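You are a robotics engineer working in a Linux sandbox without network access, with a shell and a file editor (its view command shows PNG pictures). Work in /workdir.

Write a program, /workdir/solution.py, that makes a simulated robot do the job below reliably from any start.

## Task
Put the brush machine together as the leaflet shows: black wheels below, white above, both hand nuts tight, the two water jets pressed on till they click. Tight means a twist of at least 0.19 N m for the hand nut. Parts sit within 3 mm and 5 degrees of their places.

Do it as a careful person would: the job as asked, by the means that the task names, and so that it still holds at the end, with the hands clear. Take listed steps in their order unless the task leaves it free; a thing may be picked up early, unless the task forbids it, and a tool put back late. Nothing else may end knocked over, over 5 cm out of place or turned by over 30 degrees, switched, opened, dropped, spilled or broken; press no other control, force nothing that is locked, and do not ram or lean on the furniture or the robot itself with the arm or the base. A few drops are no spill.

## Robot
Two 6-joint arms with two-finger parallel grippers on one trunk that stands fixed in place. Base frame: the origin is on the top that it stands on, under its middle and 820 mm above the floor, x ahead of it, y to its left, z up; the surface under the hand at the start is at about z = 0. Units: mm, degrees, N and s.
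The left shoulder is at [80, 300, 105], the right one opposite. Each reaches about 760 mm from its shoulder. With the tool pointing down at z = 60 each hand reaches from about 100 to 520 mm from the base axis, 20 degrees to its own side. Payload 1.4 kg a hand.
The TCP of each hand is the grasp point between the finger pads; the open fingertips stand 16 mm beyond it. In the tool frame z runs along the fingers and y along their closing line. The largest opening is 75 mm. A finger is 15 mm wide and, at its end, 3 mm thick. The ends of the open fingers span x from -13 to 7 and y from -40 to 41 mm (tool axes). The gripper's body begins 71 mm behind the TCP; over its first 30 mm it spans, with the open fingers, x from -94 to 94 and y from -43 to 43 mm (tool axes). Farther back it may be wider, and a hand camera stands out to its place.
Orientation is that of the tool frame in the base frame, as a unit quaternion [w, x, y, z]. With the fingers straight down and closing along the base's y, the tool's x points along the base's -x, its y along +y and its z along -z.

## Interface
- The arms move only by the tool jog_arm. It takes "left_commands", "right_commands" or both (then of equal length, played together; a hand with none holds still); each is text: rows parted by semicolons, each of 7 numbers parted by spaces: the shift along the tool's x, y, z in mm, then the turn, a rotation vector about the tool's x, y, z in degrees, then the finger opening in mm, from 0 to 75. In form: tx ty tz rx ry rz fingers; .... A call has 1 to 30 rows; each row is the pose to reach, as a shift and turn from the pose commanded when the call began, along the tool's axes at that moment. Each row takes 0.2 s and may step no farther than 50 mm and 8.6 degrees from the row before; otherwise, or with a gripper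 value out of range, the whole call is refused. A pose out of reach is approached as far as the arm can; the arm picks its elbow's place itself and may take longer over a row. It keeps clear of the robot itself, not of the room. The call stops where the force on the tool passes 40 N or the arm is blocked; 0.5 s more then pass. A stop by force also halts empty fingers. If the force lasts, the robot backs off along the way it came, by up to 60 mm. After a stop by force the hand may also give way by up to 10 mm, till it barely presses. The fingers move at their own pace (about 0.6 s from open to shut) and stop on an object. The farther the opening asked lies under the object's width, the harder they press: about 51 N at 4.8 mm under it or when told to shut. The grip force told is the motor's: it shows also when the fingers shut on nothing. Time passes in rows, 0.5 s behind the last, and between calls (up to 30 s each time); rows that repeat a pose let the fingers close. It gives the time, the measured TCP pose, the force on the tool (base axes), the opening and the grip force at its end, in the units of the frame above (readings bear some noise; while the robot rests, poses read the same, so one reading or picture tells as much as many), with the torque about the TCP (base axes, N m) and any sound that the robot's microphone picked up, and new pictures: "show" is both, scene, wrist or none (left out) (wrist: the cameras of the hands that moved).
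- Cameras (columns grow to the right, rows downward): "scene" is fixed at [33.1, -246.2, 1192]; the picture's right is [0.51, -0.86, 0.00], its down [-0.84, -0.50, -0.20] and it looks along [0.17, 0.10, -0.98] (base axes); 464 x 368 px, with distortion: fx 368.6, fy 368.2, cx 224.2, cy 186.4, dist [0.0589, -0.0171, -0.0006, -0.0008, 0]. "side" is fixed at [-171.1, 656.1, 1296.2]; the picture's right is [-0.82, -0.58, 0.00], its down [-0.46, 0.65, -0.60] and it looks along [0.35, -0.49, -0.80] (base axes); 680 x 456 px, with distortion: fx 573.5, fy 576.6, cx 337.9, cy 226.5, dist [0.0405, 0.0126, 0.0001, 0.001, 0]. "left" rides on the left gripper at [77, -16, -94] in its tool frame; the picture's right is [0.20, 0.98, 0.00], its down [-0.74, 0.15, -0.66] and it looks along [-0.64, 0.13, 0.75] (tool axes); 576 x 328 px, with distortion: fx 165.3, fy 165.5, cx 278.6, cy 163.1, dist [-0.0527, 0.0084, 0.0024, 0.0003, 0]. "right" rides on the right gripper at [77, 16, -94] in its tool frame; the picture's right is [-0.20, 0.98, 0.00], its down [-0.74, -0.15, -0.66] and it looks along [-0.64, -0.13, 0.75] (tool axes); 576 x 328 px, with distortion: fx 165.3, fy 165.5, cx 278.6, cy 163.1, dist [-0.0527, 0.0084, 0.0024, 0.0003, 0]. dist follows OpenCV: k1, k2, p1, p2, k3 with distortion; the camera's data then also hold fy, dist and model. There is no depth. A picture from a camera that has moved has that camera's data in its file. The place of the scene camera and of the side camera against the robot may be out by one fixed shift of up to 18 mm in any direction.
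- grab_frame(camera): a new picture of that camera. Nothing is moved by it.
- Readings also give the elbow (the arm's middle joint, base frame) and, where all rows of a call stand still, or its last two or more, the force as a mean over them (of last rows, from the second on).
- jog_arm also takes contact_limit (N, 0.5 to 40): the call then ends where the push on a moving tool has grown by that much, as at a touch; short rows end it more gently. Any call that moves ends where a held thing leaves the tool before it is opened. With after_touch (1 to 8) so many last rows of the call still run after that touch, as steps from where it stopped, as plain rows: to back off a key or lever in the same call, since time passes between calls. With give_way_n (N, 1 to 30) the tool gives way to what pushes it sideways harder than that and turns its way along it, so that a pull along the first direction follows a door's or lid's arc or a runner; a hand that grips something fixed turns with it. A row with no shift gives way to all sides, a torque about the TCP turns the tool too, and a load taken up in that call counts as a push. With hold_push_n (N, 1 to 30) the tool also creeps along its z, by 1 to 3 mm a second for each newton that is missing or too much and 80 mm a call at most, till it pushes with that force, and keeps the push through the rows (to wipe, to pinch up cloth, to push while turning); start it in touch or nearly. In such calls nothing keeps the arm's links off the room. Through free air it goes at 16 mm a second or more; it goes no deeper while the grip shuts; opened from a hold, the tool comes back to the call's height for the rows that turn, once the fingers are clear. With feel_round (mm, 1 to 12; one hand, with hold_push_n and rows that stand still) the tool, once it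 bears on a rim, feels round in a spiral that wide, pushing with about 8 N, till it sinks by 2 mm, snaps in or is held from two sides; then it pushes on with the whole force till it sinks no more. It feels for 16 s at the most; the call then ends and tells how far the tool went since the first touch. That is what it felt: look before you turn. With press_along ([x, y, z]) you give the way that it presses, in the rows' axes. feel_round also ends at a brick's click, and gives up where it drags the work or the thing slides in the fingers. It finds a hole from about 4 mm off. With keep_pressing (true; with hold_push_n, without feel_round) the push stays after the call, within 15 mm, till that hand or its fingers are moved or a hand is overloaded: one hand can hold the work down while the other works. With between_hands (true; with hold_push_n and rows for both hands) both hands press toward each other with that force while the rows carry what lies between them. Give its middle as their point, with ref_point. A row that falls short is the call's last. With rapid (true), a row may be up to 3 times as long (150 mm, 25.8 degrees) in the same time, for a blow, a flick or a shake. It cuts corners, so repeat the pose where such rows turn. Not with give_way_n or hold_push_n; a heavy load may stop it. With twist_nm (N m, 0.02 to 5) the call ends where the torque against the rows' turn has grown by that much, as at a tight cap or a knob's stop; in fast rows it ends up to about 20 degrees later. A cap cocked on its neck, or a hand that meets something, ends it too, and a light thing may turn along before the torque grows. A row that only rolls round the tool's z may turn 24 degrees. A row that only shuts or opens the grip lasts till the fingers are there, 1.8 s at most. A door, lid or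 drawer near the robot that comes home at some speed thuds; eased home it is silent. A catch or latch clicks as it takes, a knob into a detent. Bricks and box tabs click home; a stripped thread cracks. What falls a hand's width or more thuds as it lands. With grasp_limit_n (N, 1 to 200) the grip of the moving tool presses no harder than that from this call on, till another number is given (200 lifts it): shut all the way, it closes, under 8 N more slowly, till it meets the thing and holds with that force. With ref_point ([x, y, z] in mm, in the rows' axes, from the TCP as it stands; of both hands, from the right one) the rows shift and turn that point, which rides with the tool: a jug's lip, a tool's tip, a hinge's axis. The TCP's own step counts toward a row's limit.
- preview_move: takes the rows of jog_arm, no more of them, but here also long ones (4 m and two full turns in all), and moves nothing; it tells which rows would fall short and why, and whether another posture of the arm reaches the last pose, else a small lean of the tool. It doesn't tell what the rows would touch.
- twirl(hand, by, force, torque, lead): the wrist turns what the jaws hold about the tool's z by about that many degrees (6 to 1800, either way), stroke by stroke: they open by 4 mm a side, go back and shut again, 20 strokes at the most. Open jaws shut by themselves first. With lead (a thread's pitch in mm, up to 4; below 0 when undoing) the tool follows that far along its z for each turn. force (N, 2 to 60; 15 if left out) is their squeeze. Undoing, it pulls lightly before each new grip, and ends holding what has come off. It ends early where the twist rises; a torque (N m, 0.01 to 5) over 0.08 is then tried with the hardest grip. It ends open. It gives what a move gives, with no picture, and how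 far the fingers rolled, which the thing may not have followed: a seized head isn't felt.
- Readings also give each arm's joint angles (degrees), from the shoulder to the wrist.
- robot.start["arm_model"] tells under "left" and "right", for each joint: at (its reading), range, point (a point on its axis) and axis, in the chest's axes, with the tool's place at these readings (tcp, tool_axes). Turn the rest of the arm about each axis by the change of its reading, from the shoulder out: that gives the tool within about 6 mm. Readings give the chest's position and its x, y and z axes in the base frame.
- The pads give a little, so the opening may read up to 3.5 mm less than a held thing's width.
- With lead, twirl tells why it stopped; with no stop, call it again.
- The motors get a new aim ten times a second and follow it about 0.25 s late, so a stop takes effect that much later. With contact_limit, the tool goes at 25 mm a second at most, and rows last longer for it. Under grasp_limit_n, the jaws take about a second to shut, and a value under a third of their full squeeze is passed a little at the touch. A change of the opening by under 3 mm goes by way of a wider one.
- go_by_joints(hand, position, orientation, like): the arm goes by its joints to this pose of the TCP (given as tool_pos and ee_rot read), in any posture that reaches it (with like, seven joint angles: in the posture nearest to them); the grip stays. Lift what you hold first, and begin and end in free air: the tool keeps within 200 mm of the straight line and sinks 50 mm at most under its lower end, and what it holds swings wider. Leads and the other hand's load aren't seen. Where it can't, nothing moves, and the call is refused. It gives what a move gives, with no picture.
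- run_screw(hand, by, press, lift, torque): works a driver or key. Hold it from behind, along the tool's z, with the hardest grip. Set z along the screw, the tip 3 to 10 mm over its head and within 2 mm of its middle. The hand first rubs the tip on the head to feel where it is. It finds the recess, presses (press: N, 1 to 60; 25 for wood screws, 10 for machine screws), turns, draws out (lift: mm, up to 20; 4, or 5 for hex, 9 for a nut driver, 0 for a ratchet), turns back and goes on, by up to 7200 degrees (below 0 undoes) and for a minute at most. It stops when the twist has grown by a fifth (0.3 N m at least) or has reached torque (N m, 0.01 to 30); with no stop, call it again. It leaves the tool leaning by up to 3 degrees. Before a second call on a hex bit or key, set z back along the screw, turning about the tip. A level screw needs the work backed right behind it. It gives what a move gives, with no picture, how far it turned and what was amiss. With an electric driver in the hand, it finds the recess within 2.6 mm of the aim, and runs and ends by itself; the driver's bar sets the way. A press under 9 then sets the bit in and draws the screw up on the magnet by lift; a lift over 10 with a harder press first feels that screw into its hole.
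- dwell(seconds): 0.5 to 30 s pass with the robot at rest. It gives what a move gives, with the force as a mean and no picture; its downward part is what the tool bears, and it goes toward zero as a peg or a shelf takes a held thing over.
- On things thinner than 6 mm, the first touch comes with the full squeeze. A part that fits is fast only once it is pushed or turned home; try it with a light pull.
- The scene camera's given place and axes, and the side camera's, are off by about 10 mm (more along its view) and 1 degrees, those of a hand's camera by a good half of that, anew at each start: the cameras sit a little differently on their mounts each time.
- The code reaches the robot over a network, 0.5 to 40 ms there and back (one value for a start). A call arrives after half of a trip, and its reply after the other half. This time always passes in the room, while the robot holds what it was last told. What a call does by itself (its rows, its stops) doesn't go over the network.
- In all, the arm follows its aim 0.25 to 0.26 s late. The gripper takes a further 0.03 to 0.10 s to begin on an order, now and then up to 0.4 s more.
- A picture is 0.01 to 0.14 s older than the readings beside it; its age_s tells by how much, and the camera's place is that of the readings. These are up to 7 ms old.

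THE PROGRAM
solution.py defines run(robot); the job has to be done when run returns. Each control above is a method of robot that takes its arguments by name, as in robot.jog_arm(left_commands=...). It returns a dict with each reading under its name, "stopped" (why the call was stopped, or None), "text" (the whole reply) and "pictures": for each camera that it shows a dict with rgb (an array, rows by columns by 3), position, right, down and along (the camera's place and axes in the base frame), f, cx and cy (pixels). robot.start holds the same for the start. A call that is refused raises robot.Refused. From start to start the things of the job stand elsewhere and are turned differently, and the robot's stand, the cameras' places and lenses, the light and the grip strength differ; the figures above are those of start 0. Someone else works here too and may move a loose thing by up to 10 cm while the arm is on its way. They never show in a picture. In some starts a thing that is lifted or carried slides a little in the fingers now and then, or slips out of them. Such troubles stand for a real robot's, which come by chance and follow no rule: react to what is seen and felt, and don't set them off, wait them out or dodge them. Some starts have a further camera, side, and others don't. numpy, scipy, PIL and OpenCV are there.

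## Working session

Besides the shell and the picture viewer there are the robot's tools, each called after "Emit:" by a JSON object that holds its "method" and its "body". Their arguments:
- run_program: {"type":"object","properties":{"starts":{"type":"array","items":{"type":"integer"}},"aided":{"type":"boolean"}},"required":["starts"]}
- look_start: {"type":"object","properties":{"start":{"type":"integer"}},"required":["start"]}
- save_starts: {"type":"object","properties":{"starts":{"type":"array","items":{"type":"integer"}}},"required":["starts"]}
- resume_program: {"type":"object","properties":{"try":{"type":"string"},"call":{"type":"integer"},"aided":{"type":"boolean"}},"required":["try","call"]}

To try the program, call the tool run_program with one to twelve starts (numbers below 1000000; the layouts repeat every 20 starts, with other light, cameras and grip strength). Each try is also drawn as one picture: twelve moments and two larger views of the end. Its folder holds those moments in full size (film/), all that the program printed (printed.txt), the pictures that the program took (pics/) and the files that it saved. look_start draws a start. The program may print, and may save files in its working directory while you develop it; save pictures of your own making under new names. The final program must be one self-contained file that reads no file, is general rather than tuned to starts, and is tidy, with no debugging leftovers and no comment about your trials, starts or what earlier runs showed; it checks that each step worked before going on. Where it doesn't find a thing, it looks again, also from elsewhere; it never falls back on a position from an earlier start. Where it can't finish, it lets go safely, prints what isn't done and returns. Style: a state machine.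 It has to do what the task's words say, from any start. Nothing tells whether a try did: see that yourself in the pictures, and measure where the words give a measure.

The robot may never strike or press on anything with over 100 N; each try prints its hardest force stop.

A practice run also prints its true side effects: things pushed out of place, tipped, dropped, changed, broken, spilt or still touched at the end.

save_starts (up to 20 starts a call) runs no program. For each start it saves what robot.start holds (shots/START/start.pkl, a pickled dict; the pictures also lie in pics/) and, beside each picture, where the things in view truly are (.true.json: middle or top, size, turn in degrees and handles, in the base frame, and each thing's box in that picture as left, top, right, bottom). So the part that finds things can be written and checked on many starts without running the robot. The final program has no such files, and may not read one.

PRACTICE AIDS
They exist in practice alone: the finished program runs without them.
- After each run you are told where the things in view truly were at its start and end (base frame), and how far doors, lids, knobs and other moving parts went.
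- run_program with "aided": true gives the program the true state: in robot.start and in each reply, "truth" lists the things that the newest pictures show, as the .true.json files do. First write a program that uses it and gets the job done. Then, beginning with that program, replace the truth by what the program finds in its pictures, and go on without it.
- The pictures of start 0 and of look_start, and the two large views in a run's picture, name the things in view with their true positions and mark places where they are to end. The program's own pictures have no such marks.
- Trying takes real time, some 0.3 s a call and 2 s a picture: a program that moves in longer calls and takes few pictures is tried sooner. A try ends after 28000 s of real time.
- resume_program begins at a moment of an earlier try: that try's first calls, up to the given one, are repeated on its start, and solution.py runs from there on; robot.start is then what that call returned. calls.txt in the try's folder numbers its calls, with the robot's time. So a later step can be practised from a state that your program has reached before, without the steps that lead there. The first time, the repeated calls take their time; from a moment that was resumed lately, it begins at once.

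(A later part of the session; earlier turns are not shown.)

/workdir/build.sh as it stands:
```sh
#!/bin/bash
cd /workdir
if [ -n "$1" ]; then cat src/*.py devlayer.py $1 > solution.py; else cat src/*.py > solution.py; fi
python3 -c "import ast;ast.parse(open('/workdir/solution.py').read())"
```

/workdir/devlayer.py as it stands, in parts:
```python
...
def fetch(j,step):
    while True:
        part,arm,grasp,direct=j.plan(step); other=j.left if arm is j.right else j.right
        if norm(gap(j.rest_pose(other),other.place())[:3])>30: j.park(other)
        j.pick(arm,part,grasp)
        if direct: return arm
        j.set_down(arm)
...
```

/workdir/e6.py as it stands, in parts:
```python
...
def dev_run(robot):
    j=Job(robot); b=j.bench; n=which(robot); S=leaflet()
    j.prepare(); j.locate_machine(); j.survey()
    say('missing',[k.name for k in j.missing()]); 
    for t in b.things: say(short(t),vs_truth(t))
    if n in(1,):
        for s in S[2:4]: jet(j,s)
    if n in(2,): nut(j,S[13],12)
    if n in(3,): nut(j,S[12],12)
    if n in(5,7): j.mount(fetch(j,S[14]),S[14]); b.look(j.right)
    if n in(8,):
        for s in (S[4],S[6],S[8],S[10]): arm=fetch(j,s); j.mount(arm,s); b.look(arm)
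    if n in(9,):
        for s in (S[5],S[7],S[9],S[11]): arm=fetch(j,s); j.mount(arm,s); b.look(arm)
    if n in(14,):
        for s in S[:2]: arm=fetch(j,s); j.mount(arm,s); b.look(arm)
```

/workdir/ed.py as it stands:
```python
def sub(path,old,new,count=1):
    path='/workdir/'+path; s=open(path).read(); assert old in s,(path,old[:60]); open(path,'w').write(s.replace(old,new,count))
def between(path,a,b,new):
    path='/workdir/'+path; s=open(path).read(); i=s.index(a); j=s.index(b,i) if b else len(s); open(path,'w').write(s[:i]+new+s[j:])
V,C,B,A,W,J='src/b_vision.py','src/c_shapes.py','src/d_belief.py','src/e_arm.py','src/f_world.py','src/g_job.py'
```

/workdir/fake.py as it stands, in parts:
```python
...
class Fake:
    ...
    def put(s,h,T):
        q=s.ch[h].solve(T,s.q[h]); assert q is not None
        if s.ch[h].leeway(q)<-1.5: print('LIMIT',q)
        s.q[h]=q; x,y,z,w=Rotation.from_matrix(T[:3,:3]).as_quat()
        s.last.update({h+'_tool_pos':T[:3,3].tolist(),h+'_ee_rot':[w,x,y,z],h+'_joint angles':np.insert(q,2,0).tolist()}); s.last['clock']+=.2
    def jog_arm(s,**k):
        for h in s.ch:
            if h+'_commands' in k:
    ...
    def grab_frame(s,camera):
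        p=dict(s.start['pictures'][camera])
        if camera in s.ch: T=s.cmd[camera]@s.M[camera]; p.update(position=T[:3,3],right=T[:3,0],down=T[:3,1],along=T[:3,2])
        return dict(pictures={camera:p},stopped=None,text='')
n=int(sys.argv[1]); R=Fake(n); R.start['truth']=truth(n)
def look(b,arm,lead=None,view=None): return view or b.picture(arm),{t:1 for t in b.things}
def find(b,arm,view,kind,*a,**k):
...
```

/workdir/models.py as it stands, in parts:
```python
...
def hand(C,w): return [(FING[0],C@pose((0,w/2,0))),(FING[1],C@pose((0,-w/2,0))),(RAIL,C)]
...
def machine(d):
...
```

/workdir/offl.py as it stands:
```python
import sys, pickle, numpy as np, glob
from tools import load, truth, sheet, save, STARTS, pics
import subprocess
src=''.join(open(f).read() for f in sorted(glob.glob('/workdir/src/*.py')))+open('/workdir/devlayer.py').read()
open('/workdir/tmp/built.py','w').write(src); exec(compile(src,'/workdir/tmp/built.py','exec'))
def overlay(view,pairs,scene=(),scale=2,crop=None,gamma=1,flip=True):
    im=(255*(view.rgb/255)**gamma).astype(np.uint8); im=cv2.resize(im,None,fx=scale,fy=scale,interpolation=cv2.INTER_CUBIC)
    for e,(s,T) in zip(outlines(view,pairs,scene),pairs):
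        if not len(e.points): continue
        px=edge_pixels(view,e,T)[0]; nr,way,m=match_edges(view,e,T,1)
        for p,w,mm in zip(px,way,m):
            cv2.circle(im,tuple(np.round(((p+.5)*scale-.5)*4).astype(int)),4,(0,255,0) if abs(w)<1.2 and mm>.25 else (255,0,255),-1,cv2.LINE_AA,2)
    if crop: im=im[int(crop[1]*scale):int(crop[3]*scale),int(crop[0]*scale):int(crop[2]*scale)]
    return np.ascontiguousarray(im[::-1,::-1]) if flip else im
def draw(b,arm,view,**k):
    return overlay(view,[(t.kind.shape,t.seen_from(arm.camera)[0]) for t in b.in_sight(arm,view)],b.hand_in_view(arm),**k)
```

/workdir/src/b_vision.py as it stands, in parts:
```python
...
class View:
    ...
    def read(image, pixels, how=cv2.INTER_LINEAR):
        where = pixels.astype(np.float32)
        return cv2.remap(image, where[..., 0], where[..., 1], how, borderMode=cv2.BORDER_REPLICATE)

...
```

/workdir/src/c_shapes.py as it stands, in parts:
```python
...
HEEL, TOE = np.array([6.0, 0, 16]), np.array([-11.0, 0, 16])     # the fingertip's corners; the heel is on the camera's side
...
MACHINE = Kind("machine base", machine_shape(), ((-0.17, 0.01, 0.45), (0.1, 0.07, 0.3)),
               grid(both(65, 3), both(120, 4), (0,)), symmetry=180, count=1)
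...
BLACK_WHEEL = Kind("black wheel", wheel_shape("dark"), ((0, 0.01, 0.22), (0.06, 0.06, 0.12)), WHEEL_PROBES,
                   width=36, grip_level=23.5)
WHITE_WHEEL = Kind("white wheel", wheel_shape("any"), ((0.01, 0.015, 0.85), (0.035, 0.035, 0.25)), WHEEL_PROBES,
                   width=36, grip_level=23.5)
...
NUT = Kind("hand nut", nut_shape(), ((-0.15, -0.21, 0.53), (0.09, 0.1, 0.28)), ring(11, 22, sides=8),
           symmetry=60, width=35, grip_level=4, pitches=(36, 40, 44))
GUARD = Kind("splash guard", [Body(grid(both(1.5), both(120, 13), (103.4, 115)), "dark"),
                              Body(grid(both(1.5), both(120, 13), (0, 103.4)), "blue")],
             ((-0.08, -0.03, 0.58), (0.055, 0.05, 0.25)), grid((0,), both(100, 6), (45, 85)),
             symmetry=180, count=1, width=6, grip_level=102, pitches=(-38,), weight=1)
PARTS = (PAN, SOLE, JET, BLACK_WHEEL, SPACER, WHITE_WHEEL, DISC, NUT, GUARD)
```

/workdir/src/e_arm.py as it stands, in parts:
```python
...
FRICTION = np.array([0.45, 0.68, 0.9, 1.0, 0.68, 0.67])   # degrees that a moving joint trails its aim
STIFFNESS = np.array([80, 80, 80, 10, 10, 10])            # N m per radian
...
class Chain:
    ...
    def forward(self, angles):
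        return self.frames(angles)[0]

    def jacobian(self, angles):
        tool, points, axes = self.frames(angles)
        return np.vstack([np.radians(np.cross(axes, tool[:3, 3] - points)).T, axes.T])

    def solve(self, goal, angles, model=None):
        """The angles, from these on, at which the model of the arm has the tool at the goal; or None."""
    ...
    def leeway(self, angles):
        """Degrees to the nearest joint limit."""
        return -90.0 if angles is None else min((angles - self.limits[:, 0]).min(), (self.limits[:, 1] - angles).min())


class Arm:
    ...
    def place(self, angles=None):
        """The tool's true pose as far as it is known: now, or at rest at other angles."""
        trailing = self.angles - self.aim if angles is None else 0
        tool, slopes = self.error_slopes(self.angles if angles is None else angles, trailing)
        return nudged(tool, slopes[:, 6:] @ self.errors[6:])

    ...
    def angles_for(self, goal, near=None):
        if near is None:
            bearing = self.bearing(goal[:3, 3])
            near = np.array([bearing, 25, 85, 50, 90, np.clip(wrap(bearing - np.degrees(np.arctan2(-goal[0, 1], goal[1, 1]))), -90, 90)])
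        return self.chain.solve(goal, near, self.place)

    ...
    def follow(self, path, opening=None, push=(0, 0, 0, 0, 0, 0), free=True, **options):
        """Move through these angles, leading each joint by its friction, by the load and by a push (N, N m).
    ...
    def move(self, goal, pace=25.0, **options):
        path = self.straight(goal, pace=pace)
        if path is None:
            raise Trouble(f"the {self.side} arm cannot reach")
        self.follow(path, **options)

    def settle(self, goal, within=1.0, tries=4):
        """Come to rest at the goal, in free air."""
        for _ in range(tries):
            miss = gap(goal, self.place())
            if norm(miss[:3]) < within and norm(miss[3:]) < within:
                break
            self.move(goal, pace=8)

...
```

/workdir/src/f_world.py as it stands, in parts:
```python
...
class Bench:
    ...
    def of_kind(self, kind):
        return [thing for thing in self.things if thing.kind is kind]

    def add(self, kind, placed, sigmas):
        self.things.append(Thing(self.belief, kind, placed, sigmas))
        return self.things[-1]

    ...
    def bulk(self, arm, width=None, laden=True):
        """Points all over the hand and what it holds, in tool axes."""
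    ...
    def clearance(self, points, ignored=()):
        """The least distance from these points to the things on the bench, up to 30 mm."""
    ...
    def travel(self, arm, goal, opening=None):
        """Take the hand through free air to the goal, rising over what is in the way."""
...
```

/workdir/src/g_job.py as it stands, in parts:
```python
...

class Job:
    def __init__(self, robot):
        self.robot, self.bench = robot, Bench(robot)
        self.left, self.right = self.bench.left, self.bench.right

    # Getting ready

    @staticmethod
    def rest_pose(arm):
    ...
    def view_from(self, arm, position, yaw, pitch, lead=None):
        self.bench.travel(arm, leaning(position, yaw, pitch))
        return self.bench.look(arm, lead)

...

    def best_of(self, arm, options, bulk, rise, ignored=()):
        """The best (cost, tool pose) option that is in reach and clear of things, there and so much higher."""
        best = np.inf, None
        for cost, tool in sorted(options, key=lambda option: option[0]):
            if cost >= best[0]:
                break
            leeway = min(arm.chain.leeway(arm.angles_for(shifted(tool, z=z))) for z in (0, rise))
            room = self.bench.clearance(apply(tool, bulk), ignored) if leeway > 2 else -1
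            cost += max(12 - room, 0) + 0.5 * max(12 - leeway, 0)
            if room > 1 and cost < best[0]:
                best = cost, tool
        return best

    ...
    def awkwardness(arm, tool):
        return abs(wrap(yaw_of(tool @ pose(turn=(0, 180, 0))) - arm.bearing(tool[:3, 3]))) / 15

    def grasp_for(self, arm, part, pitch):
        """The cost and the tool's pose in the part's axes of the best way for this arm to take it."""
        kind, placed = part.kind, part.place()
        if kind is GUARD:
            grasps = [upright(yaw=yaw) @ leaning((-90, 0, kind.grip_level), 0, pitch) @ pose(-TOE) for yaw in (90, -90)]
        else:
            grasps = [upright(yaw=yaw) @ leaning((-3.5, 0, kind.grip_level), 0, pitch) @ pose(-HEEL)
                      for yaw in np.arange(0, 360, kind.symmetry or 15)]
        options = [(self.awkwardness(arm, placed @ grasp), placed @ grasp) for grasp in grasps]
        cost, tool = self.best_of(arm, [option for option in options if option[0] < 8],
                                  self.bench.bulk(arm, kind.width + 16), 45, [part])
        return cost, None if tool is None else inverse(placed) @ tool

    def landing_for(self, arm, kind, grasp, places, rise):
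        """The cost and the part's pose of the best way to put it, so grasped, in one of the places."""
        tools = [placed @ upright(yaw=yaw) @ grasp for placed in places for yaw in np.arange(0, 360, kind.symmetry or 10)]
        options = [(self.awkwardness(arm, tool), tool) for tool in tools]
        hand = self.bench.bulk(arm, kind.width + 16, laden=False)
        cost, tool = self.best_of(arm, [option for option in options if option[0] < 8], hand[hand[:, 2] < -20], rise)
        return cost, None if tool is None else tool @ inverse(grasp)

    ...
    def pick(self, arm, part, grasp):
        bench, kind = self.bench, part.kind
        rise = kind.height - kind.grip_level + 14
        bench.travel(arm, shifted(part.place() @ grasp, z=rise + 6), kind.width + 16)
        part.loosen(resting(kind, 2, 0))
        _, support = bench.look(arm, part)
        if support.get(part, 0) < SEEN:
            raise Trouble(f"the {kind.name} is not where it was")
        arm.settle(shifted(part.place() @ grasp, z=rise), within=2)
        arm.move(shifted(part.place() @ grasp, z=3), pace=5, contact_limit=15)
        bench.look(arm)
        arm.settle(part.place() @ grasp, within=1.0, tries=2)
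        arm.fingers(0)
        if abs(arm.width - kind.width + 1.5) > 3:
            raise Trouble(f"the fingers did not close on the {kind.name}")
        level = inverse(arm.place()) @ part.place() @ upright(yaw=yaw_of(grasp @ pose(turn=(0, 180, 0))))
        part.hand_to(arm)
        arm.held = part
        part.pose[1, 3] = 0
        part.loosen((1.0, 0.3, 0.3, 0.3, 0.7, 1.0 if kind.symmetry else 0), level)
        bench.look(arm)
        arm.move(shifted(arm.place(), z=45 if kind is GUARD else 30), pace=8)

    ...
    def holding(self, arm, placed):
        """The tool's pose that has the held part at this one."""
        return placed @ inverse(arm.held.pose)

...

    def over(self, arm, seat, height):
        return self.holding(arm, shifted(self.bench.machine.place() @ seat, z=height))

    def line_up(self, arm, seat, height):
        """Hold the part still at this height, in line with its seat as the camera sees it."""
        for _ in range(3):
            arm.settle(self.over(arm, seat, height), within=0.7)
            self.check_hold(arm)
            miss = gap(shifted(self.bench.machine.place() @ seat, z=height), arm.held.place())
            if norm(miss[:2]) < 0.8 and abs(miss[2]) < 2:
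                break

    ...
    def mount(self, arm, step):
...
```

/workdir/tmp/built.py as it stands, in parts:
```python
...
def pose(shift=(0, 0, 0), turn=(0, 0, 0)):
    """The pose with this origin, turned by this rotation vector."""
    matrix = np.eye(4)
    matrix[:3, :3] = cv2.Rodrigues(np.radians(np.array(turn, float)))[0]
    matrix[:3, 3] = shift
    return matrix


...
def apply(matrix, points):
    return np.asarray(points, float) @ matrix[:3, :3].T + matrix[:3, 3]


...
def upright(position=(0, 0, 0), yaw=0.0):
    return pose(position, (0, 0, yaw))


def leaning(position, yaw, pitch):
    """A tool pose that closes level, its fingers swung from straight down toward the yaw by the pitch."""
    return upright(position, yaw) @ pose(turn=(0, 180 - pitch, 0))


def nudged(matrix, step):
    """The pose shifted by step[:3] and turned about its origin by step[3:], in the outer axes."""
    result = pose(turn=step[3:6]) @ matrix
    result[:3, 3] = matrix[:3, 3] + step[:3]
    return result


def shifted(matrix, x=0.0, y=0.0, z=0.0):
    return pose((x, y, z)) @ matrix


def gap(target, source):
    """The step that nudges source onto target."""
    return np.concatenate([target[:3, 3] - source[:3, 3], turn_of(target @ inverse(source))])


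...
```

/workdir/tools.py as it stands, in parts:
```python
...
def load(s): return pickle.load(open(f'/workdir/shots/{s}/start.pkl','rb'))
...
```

```bash
cd /workdir && python3 - <<'EOF'
from ed import *
sub('fake.py',"        q=s.ch[h].solve(T,s.q[h]); assert q is not None\n","""        q=s.ch[h].solve(T,s.q[h]); assert q is not None
        if s.ch[h].leeway(q)<-1.5: print('LIMIT',q)
        a=getattr(JOB[0],h) if JOB else None
        if a and a.held: q=q-np.degrees(s.ch[h].jacobian(q).T@np.array([0,0,a.held.kind.weight*np.degrees(.001),0,0,0])/STIFFNESS)
        q=np.clip(s.q[h],q-FRICTION*1.1,q+FRICTION*.9); T=s.ch[h].forward(q)
""")
sub('fake.py',"        if s.ch[h].leeway(q)<-1.5: print('LIMIT',q)\n        s.q[h]=q;","        s.q[h]=q;")
sub('fake.py',"T=s.cmd[camera]@s.M[camera]","T=s.ch[camera].forward(s.q[camera])@s.M[camera]")
sub('fake.py',"def look(b,arm,lead=None,view=None): return","""JOB=[]; ji=Job.__init__
def ini(j,*a): ji(j,*a); JOB.append(j)
Job.__init__=ini
def look(b,arm,lead=None,view=None):
    if len(b.things)==1 and arm.side=='left': b.machine.pose=upright((354,-166,82))
    return""")
sub(J,'''        self.bench.travel(arm, leaning(position, yaw, pitch))
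        return self.bench.look(arm, lead)''','''        tools = (leaning(position, yaw, more) for more in range(pitch, 80, 5))
        tool = next((tool for tool in tools if arm.chain.leeway(arm.angles_for(tool)) > 2), None)
        if tool is not None:
            self.bench.travel(arm, tool)
        return self.bench.look(arm, lead)''')
EOF
cat > g2.py <<'EOF'
exec(open('offl.py').read())
class R: start=load(5)
j=Job(R); b=j.bench; a=j.right
b.machine=b.add(MACHINE,upright((354,-166,82)),[1]*6); g=b.add(GUARD,upright((519,-466,12)),[1]*6)
for y in (75,-75):
    for k,z in ((BLACK_WHEEL,18),(WHITE_WHEEL,66),(NUT,109)): b.add(k,upright((354,-166+y,82+z)),[1]*6)
for pitch in (-36,-38,-40,-42):
  for s in (70,85,100,110):
    grasp=upright(yaw=90)@leaning((-s,0,102),0,pitch)@pose(-TOE)
    T=[G@grasp for G in (upright((519,-466,12)),upright((519,-466,57)),upright((428,-166,147),180),upright((428,-166,82),180))]
    print(pitch,s,[round(a.chain.leeway(a.angles_for(t))) for t in T],[round(b.clearance(apply(t,b.bulk(a,22)),[g])) for t in T],[round(j.awkwardness(a,t),1) for t in T],'palm',apply(grasp,[(-90,0,-65),(-94,0,-71)])[:,2]-115)
for pitch in (32,36,40,44,48):
  grasp=leaning((-3.5,0,4),0,pitch)@pose(-HEEL)
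  for y in (75,-75):
    for z in (131,120,109):
        ok=[]
        for yaw in range(-90,140,5):
            t=upright((354,-166+y,82+z),yaw)@grasp; h=b.bulk(a,56)
            if a.chain.leeway(a.angles_for(t))>2 and b.clearance(apply(t,h[h[:,2]<-30]))>5: ok.append(yaw)
        print(pitch,y,z,ok[0],ok[-1],len(ok)*5-5,end=' | ')
  print()
EOF
python3 g2.py
```

```text
-36 70 [13, 2, -5, 12] [30, 30, 30, 17] [np.float64(7.8), np.float64(7.8), np.float64(7.9), np.float64(7.9)] palm [6.1 8.6]
-36 85 [11, 2, -4, 13] [30, 30, 30, 24] [np.float64(7.9), np.float64(7.9), np.float64(8.0), np.float64(8.0)] palm [6.1 8.6]
-36 100 [9, 2, -2, 10] [30, 30, 30, 28] [np.float64(8.0), np.float64(8.0), np.float64(8.2), np.float64(8.2)] palm [6.1 8.6]
-36 110 [7, 2, -2, 8] [30, 30, 30, 28] [np.float64(8.1), np.float64(8.1), np.float64(8.2), np.float64(8.2)] palm [6.1 8.6]
-38 70 [13, 5, -4, 14] [30, 30, 30, 15] [np.float64(7.8), np.float64(7.8), np.float64(7.9), np.float64(7.9)] palm [2.2 4.5]
-38 85 [11, 5, -2, 13] [30, 30, 30, 21] [np.float64(7.9), np.float64(7.9), np.float64(8.0), np.float64(8.0)] palm [2.2 4.5]
-38 100 [9, 6, 0, 10] [30, 30, 30, 28] [np.float64(8.0), np.float64(8.0), np.float64(8.2), np.float64(8.2)] palm [2.2 4.5]
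-38 110 [8, 6, 1, 8] [30, 30, 30, 28] [np.float64(8.1), np.float64(8.1), np.float64(8.2), np.float64(8.2)] palm [2.2 4.5]
-40 70 [14, 7, -2, 15] [30, 30, 30, 12] [np.float64(7.8), np.float64(7.8), np.float64(7.9), np.float64(7.9)] palm [-1.7  0.3]
-40 85 [11, 8, 0, 13] [30, 30, 30, 20] [np.float64(7.9), np.float64(7.9), np.float64(8.0), np.float64(8.0)] palm [-1.7  0.3]
-40 100 [9, 9, 2, 10] [30, 30, 30, 28] [np.float64(8.0), np.float64(8.0), np.float64(8.2), np.float64(8.2)] palm [-1.7  0.3]
-40 110 [8, 8, 3, 9] [30, 30, 30, 23] [np.float64(8.1), np.float64(8.1), np.float64(8.2), np.float64(8.2)] palm [-1.7  0.3]
-42 70 [14, 9, 0, 16] [30, 30, 30, 12] [np.float64(7.8), np.float64(7.8), np.float64(7.9), np.float64(7.9)] palm [-5.7 -3.9]
-42 85 [11, 10, 2, 14] [30, 30, 30, 19] [np.float64(7.9), np.float64(7.9), np.float64(8.0), np.float64(8.0)] palm [-5.7 -3.9]
-42 100 [9, 9, 4, 11] [30, 30, 30, 28] [np.float64(8.0), np.float64(8.0), np.float64(8.1), np.float64(8.1)] palm [-5.7 -3.9]
-42 110 [8, 8, 5, 9] [30, 30, 30, 23] [np.float64(8.1), np.float64(8.1), np.float64(8.2), np.float64(8.2)] palm [-5.7 -3.9]
32 75 131 -20 90 110 | 32 75 120 -20 90 110 | 32 75 109 -25 95 120 | 32 -75 131 -45 65 110 | 32 -75 120 -50 70 120 | 32 -75 109 -50 75 125 | 
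36 75 131 -20 90 110 | 36 75 120 -25 95 120 | 36 75 109 -30 100 130 | 36 -75 131 -45 70 115 | 36 -75 120 -50 70 120 | 36 -75 109 -55 75 130 | 
40 75 131 -25 95 120 | 40 75 120 -25 95 120 | 40 75 109 -30 80 110 | 40 -75 131 -50 70 120 | 40 -75 120 -50 75 125 | 40 -75 109 -55 75 130 | 
44 75 131 -25 95 120 | 44 75 120 -30 80 110 | 44 75 109 -30 80 110 | 44 -75 131 -50 70 120 | 44 -75 120 -50 75 125 | 44 -75 109 -55 75 130 | 
48 75 131 -25 80 105 | 48 75 120 -30 80 110 | 48 75 109 -30 80 110 | 48 -75 131 -50 70 120 | 48 -75 120 -50 75 125 | 48 -75 109 -55 75 130 | 
```

```bash
cd /workdir && python3 - <<'EOF'
from ed import *
sub(J,"def best_of(self, arm, options, bulk, rise, ignored=()):","def best_of(self, arm, options, bulk, lift, ignored=()):")
sub(J,"there and so much higher.","there and after the lift.")
sub(J,"arm.angles_for(shifted(tool, z=z))) for z in (0, rise))","arm.angles_for(at)) for at in (tool, nudged(tool, lift)))")
sub(J,"option[0] < 8]","option[0] < 8.5]",2)
sub(J,"kind.width + 16), 45, [part])","kind.width + 16), lifting(kind, 45), [part])")
sub(J,"hand[hand[:, 2] < -20], rise)","hand[hand[:, 2] < -20], lifting(kind, rise))")
sub(J,"arm.move(shifted(arm.place(), z=45 if kind is GUARD else 30), pace=8)","arm.move(self.holding(arm, nudged(part.place(), lifting(kind, 45 if kind is GUARD else 30))), pace=8)")
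sub(J,"class Job:",'''def lifting(kind, height):
    """The step that lifts a part. The guard also leans toward the robot as it rises, or the wrist could not follow."""
    return np.array([0, 0, height, 0, -np.clip(height / 6, 0, 9) * (kind is GUARD), 0])


class Job:''')
sub(J,'''    def over(self, arm, seat, height):
        return self.holding(arm, shifted(self.bench.machine.place() @ seat, z=height))
''','''    def over(self, arm, seat, height):
        return self.holding(arm, self.bench.machine.place() @ nudged(seat, lifting(arm.held.kind, height)))
''')
sub(J,"miss = gap(shifted(self.bench.machine.place() @ seat, z=height), arm.held.place())","miss = gap(self.over(arm, seat, height) @ arm.held.pose, arm.held.place())")
sub(J,"arm.settle(shifted(part.place() @ grasp, z=rise), within=2)","arm.settle(shifted(part.place() @ grasp, z=rise), within=2, tries=2)")
sub(C,"grip_level=102, pitches=(-38,)","grip_level=101, pitches=(-37,)")
sub(J,"leaning((-90, 0, kind.grip_level)","leaning((-85, 0, kind.grip_level)")
sub('e6.py',"if n in(5,7): j.mount(fetch(j,S[14]),S[14]); b.look(j.right)","""if n in(5,7):
        g=b.of_kind(GUARD)[0]
        for y in (-60,60): j.view_from(j.right,apply(upright(g.pose[:3,3]),(-140,y,110)),0,25,g)
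        j.mount(fetch(j,S[14]),S[14]); b.look(j.right)""")
EOF
./build.sh e6.py
for n in 1 3 5 14; do echo == $n; python3 fake.py $n | tail -3 | cut -c1-100; grep -E '>|range' tmp/trace.txt | cut -c1-50 | tr '\n' ';'; tail -1 tmp/trace.txt; done
```

```text
== 1
00 solbru:1.00 watjet:1.00 watjet:1.00 blawhe:1.00 blawhe:1.00 sparin:1.00 sparin:1.00 whiwhe:1.00 w
37 69 > pick right water jet ;64 107 > pick left water jet ;102 147 cpu 11
== 3
00 solbru:1.00 watjet:1.00 watjet:1.00 blawhe:1.00 blawhe:1.00 sparin:1.00 sparin:1.00 whiwhe:1.00 w
37 70 > pick right hand nut ;46 80 range -20 90;123 215 cpu 9
== 5
00 solbru:1.00 watjet:1.00 watjet:1.00 blawhe:1.00 blawhe:1.00 sparin:1.00 sparin:1.00 whiwhe:1.00 w
41 73 > pick right splash guard ;50 85 > mount right splash guard;62 110 cpu 7
== 14
00 solbru:1.00 watjet:1.00 watjet:1.00 blawhe:1.00 blawhe:1.00 sparin:1.00 sparin:1.00 whiwhe:1.00 w
37 68 > pick left splash pan ;46 77 > set_down left;53 94 > pick right splash pan ;63 110 > mount right splash pan;74 131 > pick right sole brush ;84 146 > mount right sole brush;94 161 cpu 8
```

Emit:
{"method": "run_program", "body": {"starts": [1,2,3,5,7,8,9,14], "aided": true}}

```text
start 1: the program ran to its end; ended at 191 s after 128 calls; force stops 0; side effects: none; picture: runs/007_start1/film.png
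truly, at the start (base frame, mm): brush machine base middle [354.0, -166.0, 113.0], turned -90.0 degrees; splash pan middle [470.0, 346.0, 21.0], turned -87.0 degrees; sole brush middle [424.0, -361.0, 30.0], turned -90.0 degrees; splash guard middle [519.0, -466.0, 70.0], turned -90.0 degrees; black brush wheel middle [353.0, 405.0, 29.0], turned -87.0 degrees; spacer ring middle [270.0, 400.0, 19.0], turned -87.0 degrees; white brush wheel middle [429.0, -449.0, 29.0], turned -90.0 degrees; clamp disc middle [331.0, -376.0, 17.0], turned -90.0 degrees; black brush wheel middle [360.0, 285.0, 29.0], turned -87.0 degrees; spacer ring middle [273.0, 330.0, 19.0], turned -87.0 degrees; white brush wheel middle [429.0, -554.0, 29.0], turned -90.0 degrees; clamp disc middle [331.0, -456.0, 17.0], turned -90.0 degrees; hand nut middle [267.0, -476.0, 23.0], turned -90.0 degrees; water jet middle [277.0, 265.0, 27.0], turned -87.0 degrees; hand nut middle [267.0, -556.0, 23.0], turned -90.0 degrees; water jet middle [280.0, 210.0, 27.0], turned -87.0 degrees
truly, at the end (base frame, mm): brush machine base middle [354.0, -166.0, 113.0], turned -90.0 degrees; splash pan middle [470.0, 346.0, 21.0], turned -87.0 degrees; sole brush middle [424.0, -361.0, 30.0], turned -90.0 degrees; splash guard middle [519.0, -466.0, 70.0], turned -90.0 degrees; black brush wheel middle [353.0, 405.0, 29.0], turned -87.0 degrees; spacer ring middle [270.0, 400.0, 19.0], turned -87.0 degrees; white brush wheel middle [429.0, -449.0, 29.0], turned -90.0 degrees; clamp disc middle [331.0, -376.0, 17.0], turned -90.0 degrees; black brush wheel middle [360.0, 285.0, 29.0], turned -87.0 degrees; spacer ring middle [273.0, 330.0, 19.0], turned -87.0 degrees; white brush wheel middle [429.0,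 -554.0, 29.0], turned -90.0 degrees; clamp disc middle [331.0, -456.0, 17.0], turned -90.0 degrees; hand nut middle [267.0, -476.0, 23.0], turned -90.0 degrees; water jet middle [278.0, -198.0, 105.0], turned -155.0 degrees; hand nut middle [267.0, -556.0, 23.0], turned -90.0 degrees; water jet middle [278.0, -135.0, 106.0], turned -106.0 degrees
128 191   look l macbas:0.86 watjet:0.96 watjet:1.00 | macbas[ 6.3  8.2 -0.5] y0.7

start 2: the program ran to its end; ended at 95 s after 55 calls; force stops 0; side effects: none; picture: runs/007_start2/film.png
truly, at the start (base frame, mm): brush machine base middle [354.0, -166.0, 113.0], turned -90.0 degrees; splash pan middle [449.0, 336.0, 21.0], turned -89.0 degrees; sole brush middle [424.0, -361.0, 30.0], turned -90.0 degrees; splash guard middle [519.0, -466.0, 70.0], turned -90.0 degrees; black brush wheel middle [334.0, 399.0, 29.0], turned -89.0 degrees; spacer ring middle [250.0, 397.0, 19.0], turned -89.0 degrees; white brush wheel middle [429.0, -449.0, 29.0], turned -90.0 degrees; clamp disc middle [331.0, -376.0, 17.0], turned -90.0 degrees; black brush wheel middle [337.0, 279.0, 29.0], turned -89.0 degrees; spacer ring middle [252.0, 327.0, 19.0], turned -89.0 degrees; white brush wheel middle [429.0, -554.0, 29.0], turned -90.0 degrees; clamp disc middle [331.0, -456.0, 17.0], turned -90.0 degrees; hand nut middle [267.0, -476.0, 23.0], turned -90.0 degrees; water jet middle [253.0, 262.0, 27.0], turned -89.0 degrees; hand nut middle [267.0, -556.0, 23.0], turned -90.0 degrees; water jet middle [254.0, 207.0, 27.0], turned -89.0 degrees
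truly, at the end (base frame, mm): brush machine base middle [354.0, -166.0, 113.0], turned -90.0 degrees; splash pan middle [449.0, 336.0, 21.0], turned -89.0 degrees; sole brush middle [424.0, -361.0, 30.0], turned -90.0 degrees; splash guard middle [519.0, -466.0, 70.0], turned -90.0 degrees; black brush wheel middle [334.0, 399.0, 29.0], turned -89.0 degrees; spacer ring middle [250.0, 397.0, 19.0], turned -89.0 degrees; white brush wheel middle [429.0, -449.0, 29.0], turned -90.0 degrees; clamp disc middle [331.0, -376.0, 17.0], turned -90.0 degrees; black brush wheel middle [337.0, 279.0, 29.0], turned -89.0 degrees; spacer ring middle [252.0, 327.0, 19.0], turned -89.0 degrees; white brush wheel middle [429.0, -554.0, 29.0], turned -90.0 degrees; clamp disc middle [331.0, -456.0, 17.0], turned -90.0 degrees; hand nut middle [335.0, -520.0, 23.0], turned -80.0 degrees; water jet middle [253.0, 262.0, 27.0], turned -89.0 degrees; hand nut middle [267.0, -556.0, 23.0], turned -90.0 degrees; water jet middle [254.0, 207.0, 27.0], turned -89.0 degrees
solution.py", line 1433, in g
    r=f(s,*a,**k)
  File "solution.py", line 1277, in pick
    raise Trouble(f"the {kind.name} is not where it was")
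<run_path>.Trouble: the hand nut is not where it was

start 3: the program ran to its end; ended at 270 s after 154 calls; force stops 0; side effects: none; picture: runs/007_start3/film.png
truly, at the start (base frame, mm): brush machine base middle [354.0, -166.0, 113.0], turned -90.0 degrees; splash pan middle [430.0, 329.0, 21.0], turned -86.0 degrees; sole brush middle [424.0, -361.0, 30.0], turned -90.0 degrees; splash guard middle [519.0, -466.0, 70.0], turned -90.0 degrees; black brush wheel middle [313.0, 386.0, 29.0], turned -86.0 degrees; spacer ring middle [229.0, 380.0, 19.0], turned -86.0 degrees; white brush wheel middle [429.0, -449.0, 29.0], turned -90.0 degrees; clamp disc middle [331.0, -376.0, 17.0], turned -90.0 degrees; black brush wheel middle [321.0, 266.0, 29.0], turned -86.0 degrees; spacer ring middle [234.0, 310.0, 19.0], turned -86.0 degrees; white brush wheel middle [429.0, -554.0, 29.0], turned -90.0 degrees; clamp disc middle [331.0, -456.0, 17.0], turned -90.0 degrees; hand nut middle [267.0, -476.0, 23.0], turned -90.0 degrees; water jet middle [238.0, 245.0, 27.0], turned -86.0 degrees; hand nut middle [267.0, -556.0, 23.0], turned -90.0 degrees; water jet middle [242.0, 191.0, 27.0], turned -86.0 degrees
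truly, at the end (base frame, mm): brush machine base middle [354.0, -166.0, 113.0], turned -90.0 degrees; splash pan middle [430.0, 329.0, 21.0], turned -86.0 degrees; sole brush middle [424.0, -361.0, 30.0], turned -90.0 degrees; splash guard middle [519.0, -466.0, 70.0], turned -90.0 degrees; black brush wheel middle [313.0, 386.0, 29.0], turned -86.0 degrees; spacer ring middle [229.0, 380.0, 19.0], turned -86.0 degrees; white brush wheel middle [429.0, -449.0, 29.0], turned -90.0 degrees; clamp disc middle [331.0, -376.0, 17.0], turned -90.0 degrees; black brush wheel middle [321.0, 266.0, 29.0], turned -86.0 degrees; spacer ring middle [234.0, 310.0, 19.0], turned -86.0 degrees; white brush wheel middle [429.0, -554.0, 29.0], turned -90.0 degrees; clamp disc middle [331.0, -456.0, 17.0], turned -90.0 degrees; hand nut middle [354.0, -91.0, 211.0], turned 4.0 degrees; water jet middle [238.0, 245.0, 27.0], turned -86.0 degrees; hand nut middle [267.0, -557.0, 23.0], turned -90.0 degrees; water jet middle [242.0, 191.0, 27.0], turned -86.0 degrees
154 270   look r macbas:0.85 hannut:0.88 watjet:0.50 watjet:0.84 | macbas[ 1.7 -4.6 -0.6] y0.1

start 5: the program ran to its end; ended at 96 s after 57 calls; force stops 0; side effects: none; picture: runs/007_start5/film.png
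truly, at the start (base frame, mm): brush machine base middle [354.0, -166.0, 113.0], turned -90.0 degrees; splash pan middle [463.0, 325.0, 21.0], turned -88.0 degrees; sole brush middle [424.0, -361.0, 30.0], turned -90.0 degrees; splash guard middle [519.0, -466.0, 70.0], turned -90.0 degrees; black brush wheel middle [347.0, 385.0, 29.0], turned -88.0 degrees; spacer ring middle [263.0, 382.0, 19.0], turned -88.0 degrees; white brush wheel middle [429.0, -449.0, 29.0], turned -90.0 degrees; clamp disc middle [331.0, -376.0, 17.0], turned -90.0 degrees; black brush wheel middle [352.0, 265.0, 29.0], turned -88.0 degrees; spacer ring middle [266.0, 312.0, 19.0], turned -88.0 degrees; white brush wheel middle [429.0, -554.0, 29.0], turned -90.0 degrees; clamp disc middle [331.0, -456.0, 17.0], turned -90.0 degrees; hand nut middle [267.0, -476.0, 23.0], turned -90.0 degrees; water jet middle [269.0, 247.0, 27.0], turned -88.0 degrees; hand nut middle [267.0, -556.0, 23.0], turned -90.0 degrees; water jet middle [271.0, 192.0, 27.0], turned -88.0 degrees
truly, at the end (base frame, mm): brush machine base middle [354.0, -166.0, 113.0], turned -90.0 degrees; splash pan middle [463.0, 325.0, 21.0], turned -88.0 degrees; sole brush middle [424.0, -361.0, 30.0], turned -90.0 degrees; splash guard middle [519.0, -466.0, 70.0], turned -90.0 degrees; black brush wheel middle [347.0, 385.0, 29.0], turned -88.0 degrees; spacer ring middle [263.0, 382.0, 19.0], turned -88.0 degrees; white brush wheel middle [429.0, -449.0, 29.0], turned -90.0 degrees; clamp disc middle [331.0, -376.0, 17.0], turned -90.0 degrees; black brush wheel middle [352.0, 265.0, 29.0], turned -88.0 degrees; spacer ring middle [266.0, 312.0, 19.0], turned -88.0 degrees; white brush wheel middle [429.0,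 -554.0, 29.0], turned -90.0 degrees; clamp disc middle [331.0, -456.0, 17.0], turned -90.0 degrees; hand nut middle [267.0, -476.0, 23.0], turned -90.0 degrees; water jet middle [269.0, 247.0, 27.0], turned -88.0 degrees; hand nut middle [267.0, -556.0, 23.0], turned -90.0 degrees; water jet middle [271.0, 192.0, 27.0], turned -88.0 degrees
^^^^^^^^^^^^^^^^^^^^^^^^^^^^^^^^^^^^^^^^^^^^^^^^^^^^^^^
  File "solution.py", line 1113, in travel
    raise Trouble(f"the {arm.side} arm cannot reach")
<run_path>.Trouble: the right arm cannot reach

start 7: the program ran to its end; ended at 129 s after 74 calls; force stops 0; side effects: sb guard is still touched; picture: runs/007_start7/film.png
truly, at the start (base frame, mm): brush machine base middle [356.0, -170.0, 113.0], turned -92.0 degrees; splash pan middle [456.0, 341.0, 21.0], turned -87.0 degrees; sole brush middle [424.0, -362.0, 30.0], turned -90.0 degrees; splash guard middle [519.0, -467.0, 70.0], turned -90.0 degrees; black brush wheel middle [340.0, 400.0, 29.0], turned -87.0 degrees; spacer ring middle [256.0, 395.0, 19.0], turned -87.0 degrees; white brush wheel middle [429.0, -450.0, 29.0], turned -90.0 degrees; clamp disc middle [331.0, -377.0, 17.0], turned -90.0 degrees; black brush wheel middle [346.0, 280.0, 29.0], turned -87.0 degrees; spacer ring middle [260.0, 325.0, 19.0], turned -87.0 degrees; white brush wheel middle [429.0, -555.0, 29.0], turned -90.0 degrees; clamp disc middle [331.0, -457.0, 17.0], turned -90.0 degrees; hand nut middle [267.0, -477.0, 23.0], turned -90.0 degrees; water jet middle [263.0, 260.0, 27.0], turned -87.0 degrees; hand nut middle [267.0, -557.0, 23.0], turned -90.0 degrees; water jet middle [266.0, 205.0, 27.0], turned -87.0 degrees
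truly, at the end (base frame, mm): brush machine base middle [356.0, -170.0, 113.0], turned -92.0 degrees; splash pan middle [456.0, 341.0, 21.0], turned -87.0 degrees; sole brush middle [424.0, -362.0, 30.0], turned -90.0 degrees; splash guard middle [420.0, -171.0, 193.0], turned 88.0 degrees; black brush wheel middle [340.0, 400.0, 29.0], turned -87.0 degrees; spacer ring middle [256.0, 395.0, 19.0], turned -87.0 degrees; white brush wheel middle [429.0, -450.0, 29.0], turned -90.0 degrees; clamp disc middle [331.0, -377.0, 17.0], turned -90.0 degrees; black brush wheel middle [346.0, 280.0, 29.0], turned -87.0 degrees; spacer ring middle [260.0, 325.0, 19.0], turned -87.0 degrees; white brush wheel middle [429.0, -555.0, 29.0], turned -90.0 degrees; clamp disc middle [331.0, -457.0, 17.0], turned -90.0 degrees; hand nut middle [267.0, -477.0, 23.0], turned -90.0 degrees; water jet middle [263.0, 260.0, 27.0], turned -87.0 degrees; hand nut middle [267.0, -557.0, 23.0], turned -90.0 degrees; water jet middle [266.0, 205.0, 27.0], turned -87.0 degrees
   self.check_hold(arm)
    ~~~~~~~~~~~~~~~^^^^^
  File "solution.py", line 1299, in check_hold
    raise Trouble(f"the {part.kind.name} has slipped")
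<run_path>.Trouble: the splash guard has slipped

start 8: the program ran to its end; ended at 146 s after 86 calls; force stops 0; side effects: none; picture: runs/007_start8/film.png
truly, at the start (base frame, mm): brush machine base middle [354.0, -166.0, 113.0], turned -90.0 degrees; splash pan middle [480.0, 327.0, 21.0], turned -90.0 degrees; sole brush middle [424.0, -361.0, 30.0], turned -90.0 degrees; splash guard middle [519.0, -466.0, 70.0], turned -90.0 degrees; black brush wheel middle [368.0, 393.0, 29.0], turned -90.0 degrees; spacer ring middle [284.0, 393.0, 19.0], turned -90.0 degrees; white brush wheel middle [429.0, -449.0, 29.0], turned -90.0 degrees; clamp disc middle [331.0, -376.0, 17.0], turned -90.0 degrees; black brush wheel middle [367.0, 273.0, 29.0], turned -90.0 degrees; spacer ring middle [283.0, 323.0, 19.0], turned -90.0 degrees; white brush wheel middle [429.0, -554.0, 29.0], turned -90.0 degrees; clamp disc middle [331.0, -456.0, 17.0], turned -90.0 degrees; hand nut middle [267.0, -476.0, 23.0], turned -90.0 degrees; water jet middle [283.0, 258.0, 27.0], turned -90.0 degrees; hand nut middle [267.0, -556.0, 23.0], turned -90.0 degrees; water jet middle [283.0, 203.0, 27.0], turned -90.0 degrees
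truly, at the end (base frame, mm): brush machine base middle [354.0, -166.0, 113.0], turned -90.0 degrees; splash pan middle [480.0, 327.0, 21.0], turned -90.0 degrees; sole brush middle [424.0, -361.0, 30.0], turned -90.0 degrees; splash guard middle [519.0, -466.0, 70.0], turned -90.0 degrees; black brush wheel middle [354.0, -92.0, 119.0], turned -161.0 degrees; spacer ring middle [284.0, 393.0, 19.0], turned -90.0 degrees; white brush wheel middle [429.0, -449.0, 29.0], turned -90.0 degrees; clamp disc middle [331.0, -376.0, 17.0], turned -90.0 degrees; black brush wheel middle [367.0, 273.0, 29.0], turned -90.0 degrees; spacer ring middle [320.0, 365.0, 19.0], turned -89.0 degrees; white brush wheel middle [429.0, -554.0, 29.0], turned -90.0 degrees; clamp disc middle [331.0, -456.0, 17.0], turned -90.0 degrees; hand nut middle [267.0, -476.0, 23.0], turned -90.0 degrees; water jet middle [283.0, 258.0, 27.0], turned -90.0 degrees; hand nut middle [267.0, -556.0, 23.0], turned -90.0 degrees; water jet middle [283.0, 203.0, 27.0], turned -90.0 degrees
ution.py", line 1433, in g
    r=f(s,*a,**k)
  File "solution.py", line 1277, in pick
    raise Trouble(f"the {kind.name} is not where it was")
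<run_path>.Trouble: the spacer ring is not where it was

start 9: the program ran to its end; ended at 163 s after 86 calls; force stops 0; side effects: sb stiff is still touched; picture: runs/007_start9/film.png
truly, at the start (base frame, mm): brush machine base middle [354.0, -166.0, 113.0], turned -90.0 degrees; splash pan middle [439.0, 337.0, 21.0], turned -90.0 degrees; sole brush middle [424.0, -361.0, 30.0], turned -90.0 degrees; splash guard middle [519.0, -466.0, 70.0], turned -90.0 degrees; black brush wheel middle [326.0, 402.0, 29.0], turned -90.0 degrees; spacer ring middle [242.0, 401.0, 19.0], turned -90.0 degrees; white brush wheel middle [429.0, -449.0, 29.0], turned -90.0 degrees; clamp disc middle [331.0, -376.0, 17.0], turned -90.0 degrees; black brush wheel middle [326.0, 282.0, 29.0], turned -90.0 degrees; spacer ring middle [242.0, 331.0, 19.0], turned -90.0 degrees; white brush wheel middle [429.0, -554.0, 29.0], turned -90.0 degrees; clamp disc middle [331.0, -456.0, 17.0], turned -90.0 degrees; hand nut middle [267.0, -476.0, 23.0], turned -90.0 degrees; water jet middle [242.0, 266.0, 27.0], turned -90.0 degrees; hand nut middle [267.0, -556.0, 23.0], turned -90.0 degrees; water jet middle [242.0, 211.0, 27.0], turned -90.0 degrees
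truly, at the end (base frame, mm): brush machine base middle [354.0, -166.0, 113.0], turned -90.0 degrees; splash pan middle [439.0, 337.0, 21.0], turned -90.0 degrees; sole brush middle [424.0, -361.0, 30.0], turned -90.0 degrees; splash guard middle [519.0, -466.0, 70.0], turned -90.0 degrees; black brush wheel middle [326.0, 402.0, 29.0], turned -90.0 degrees; spacer ring middle [242.0, 401.0, 19.0], turned -90.0 degrees; white brush wheel middle [429.0, -449.0, 29.0], turned -90.0 degrees; clamp disc middle [331.0, -376.0, 17.0], turned -90.0 degrees; black brush wheel middle [355.0, -241.0, 196.0], turned -142.0 degrees; spacer ring middle [242.0, 331.0, 19.0], turned -90.0 degrees; white brush wheel middle [429.0, -554.0, 29.0], turned -90.0 degrees; clamp disc middle [331.0, -456.0, 17.0], turned -90.0 degrees; hand nut middle [267.0, -476.0, 23.0], turned -90.0 degrees; water jet middle [242.0, 266.0, 27.0], turned -90.0 degrees; hand nut middle [267.0, -556.0, 23.0], turned -90.0 degrees; water jet middle [242.0, 211.0, 27.0], turned -90.0 degrees
ution.py", line 1433, in g
    r=f(s,*a,**k)
  File "solution.py", line 1397, in mount
    raise Trouble(f"the {step.kind.name} does not go down")
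<run_path>.Trouble: the black wheel does not go down

start 14: the program ran to its end; ended at 103 s after 64 calls; force stops 0; side effects: sb pan is still touched; picture: runs/007_start14/film.png
truly, at the start (base frame, mm): brush machine base middle [354.0, -166.0, 113.0], turned -90.0 degrees; splash pan middle [440.0, 339.0, 21.0], turned -82.0 degrees; sole brush middle [424.0, -361.0, 30.0], turned -90.0 degrees; splash guard middle [519.0, -466.0, 70.0], turned -90.0 degrees; black brush wheel middle [319.0, 387.0, 29.0], turned -82.0 degrees; spacer ring middle [236.0, 375.0, 19.0], turned -82.0 degrees; white brush wheel middle [429.0, -449.0, 29.0], turned -90.0 degrees; clamp disc middle [331.0, -376.0, 17.0], turned -90.0 degrees; black brush wheel middle [336.0, 269.0, 29.0], turned -82.0 degrees; spacer ring middle [246.0, 306.0, 19.0], turned -82.0 degrees; white brush wheel middle [429.0, -554.0, 29.0], turned -90.0 degrees; clamp disc middle [331.0, -456.0, 17.0], turned -90.0 degrees; hand nut middle [267.0, -476.0, 23.0], turned -90.0 degrees; water jet middle [255.0, 242.0, 27.0], turned -82.0 degrees; hand nut middle [267.0, -556.0, 23.0], turned -90.0 degrees; water jet middle [263.0, 187.0, 27.0], turned -82.0 degrees
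truly, at the end (base frame, mm): brush machine base middle [354.0, -166.0, 113.0], turned -90.0 degrees; splash pan middle [442.0, 340.0, 45.0], turned -82.0 degrees; sole brush middle [424.0, -361.0, 30.0], turned -90.0 degrees; splash guard middle [519.0, -466.0, 70.0], turned -90.0 degrees; black brush wheel middle [319.0, 387.0, 29.0], turned -82.0 degrees; spacer ring middle [236.0, 375.0, 19.0], turned -82.0 degrees; white brush wheel middle [429.0, -449.0, 29.0], turned -90.0 degrees; clamp disc middle [331.0, -376.0, 17.0], turned -90.0 degrees; black brush wheel middle [336.0, 269.0, 29.0], turned -82.0 degrees; spacer ring middle [246.0, 306.0, 19.0], turned -82.0 degrees; white brush wheel middle [429.0, -554.0, 29.0], turned -90.0 degrees; clamp disc middle [331.0, -456.0, 17.0], turned -90.0 degrees; hand nut middle [267.0, -476.0, 23.0], turned -90.0 degrees; water jet middle [255.0, 242.0, 27.0], turned -82.0 degrees; hand nut middle [267.0, -556.0, 23.0], turned -90.0 degrees; water jet middle [263.0, 187.0, 27.0], turned -82.0 degrees

    r=f(s,*a,**k)
  File "solution.py", line 1318, in set_down
    raise Trouble(f"there is no room to set the {part.kind.name} down")
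<run_path>.Trouble: there is no room to set the splash pan down
```

```bash
cd /workdir; for d in runs/007_*; do echo $d $(date -r $d/solution.py +%T) $(date -r $d/log.pkl +%T) $(tail -1 $d/trace.txt) $(grep missing $d/trace.txt); done
```

```text
runs/007_start1 19:00:57 19:05:28 128 191 cpu 21 53 92 missing []
runs/007_start14 19:00:23 19:02:44 64 104 cpu 14 53 90 missing []
runs/007_start2 19:00:55 19:03:00 55 95 cpu 13 53 91 missing []
runs/007_start3 19:00:54 19:08:20 154 270 cpu 20 53 91 missing []
runs/007_start5 19:00:54 19:02:53 57 96 cpu 12 53 91 missing []
runs/007_start7 19:00:23 19:03:23 74 129 cpu 15 53 91 missing []
runs/007_start8 19:00:22 19:03:42 86 146 cpu 22 53 93 missing []
runs/007_start9 19:00:24 19:04:26 86 163 cpu 19 53 91 missing []
```

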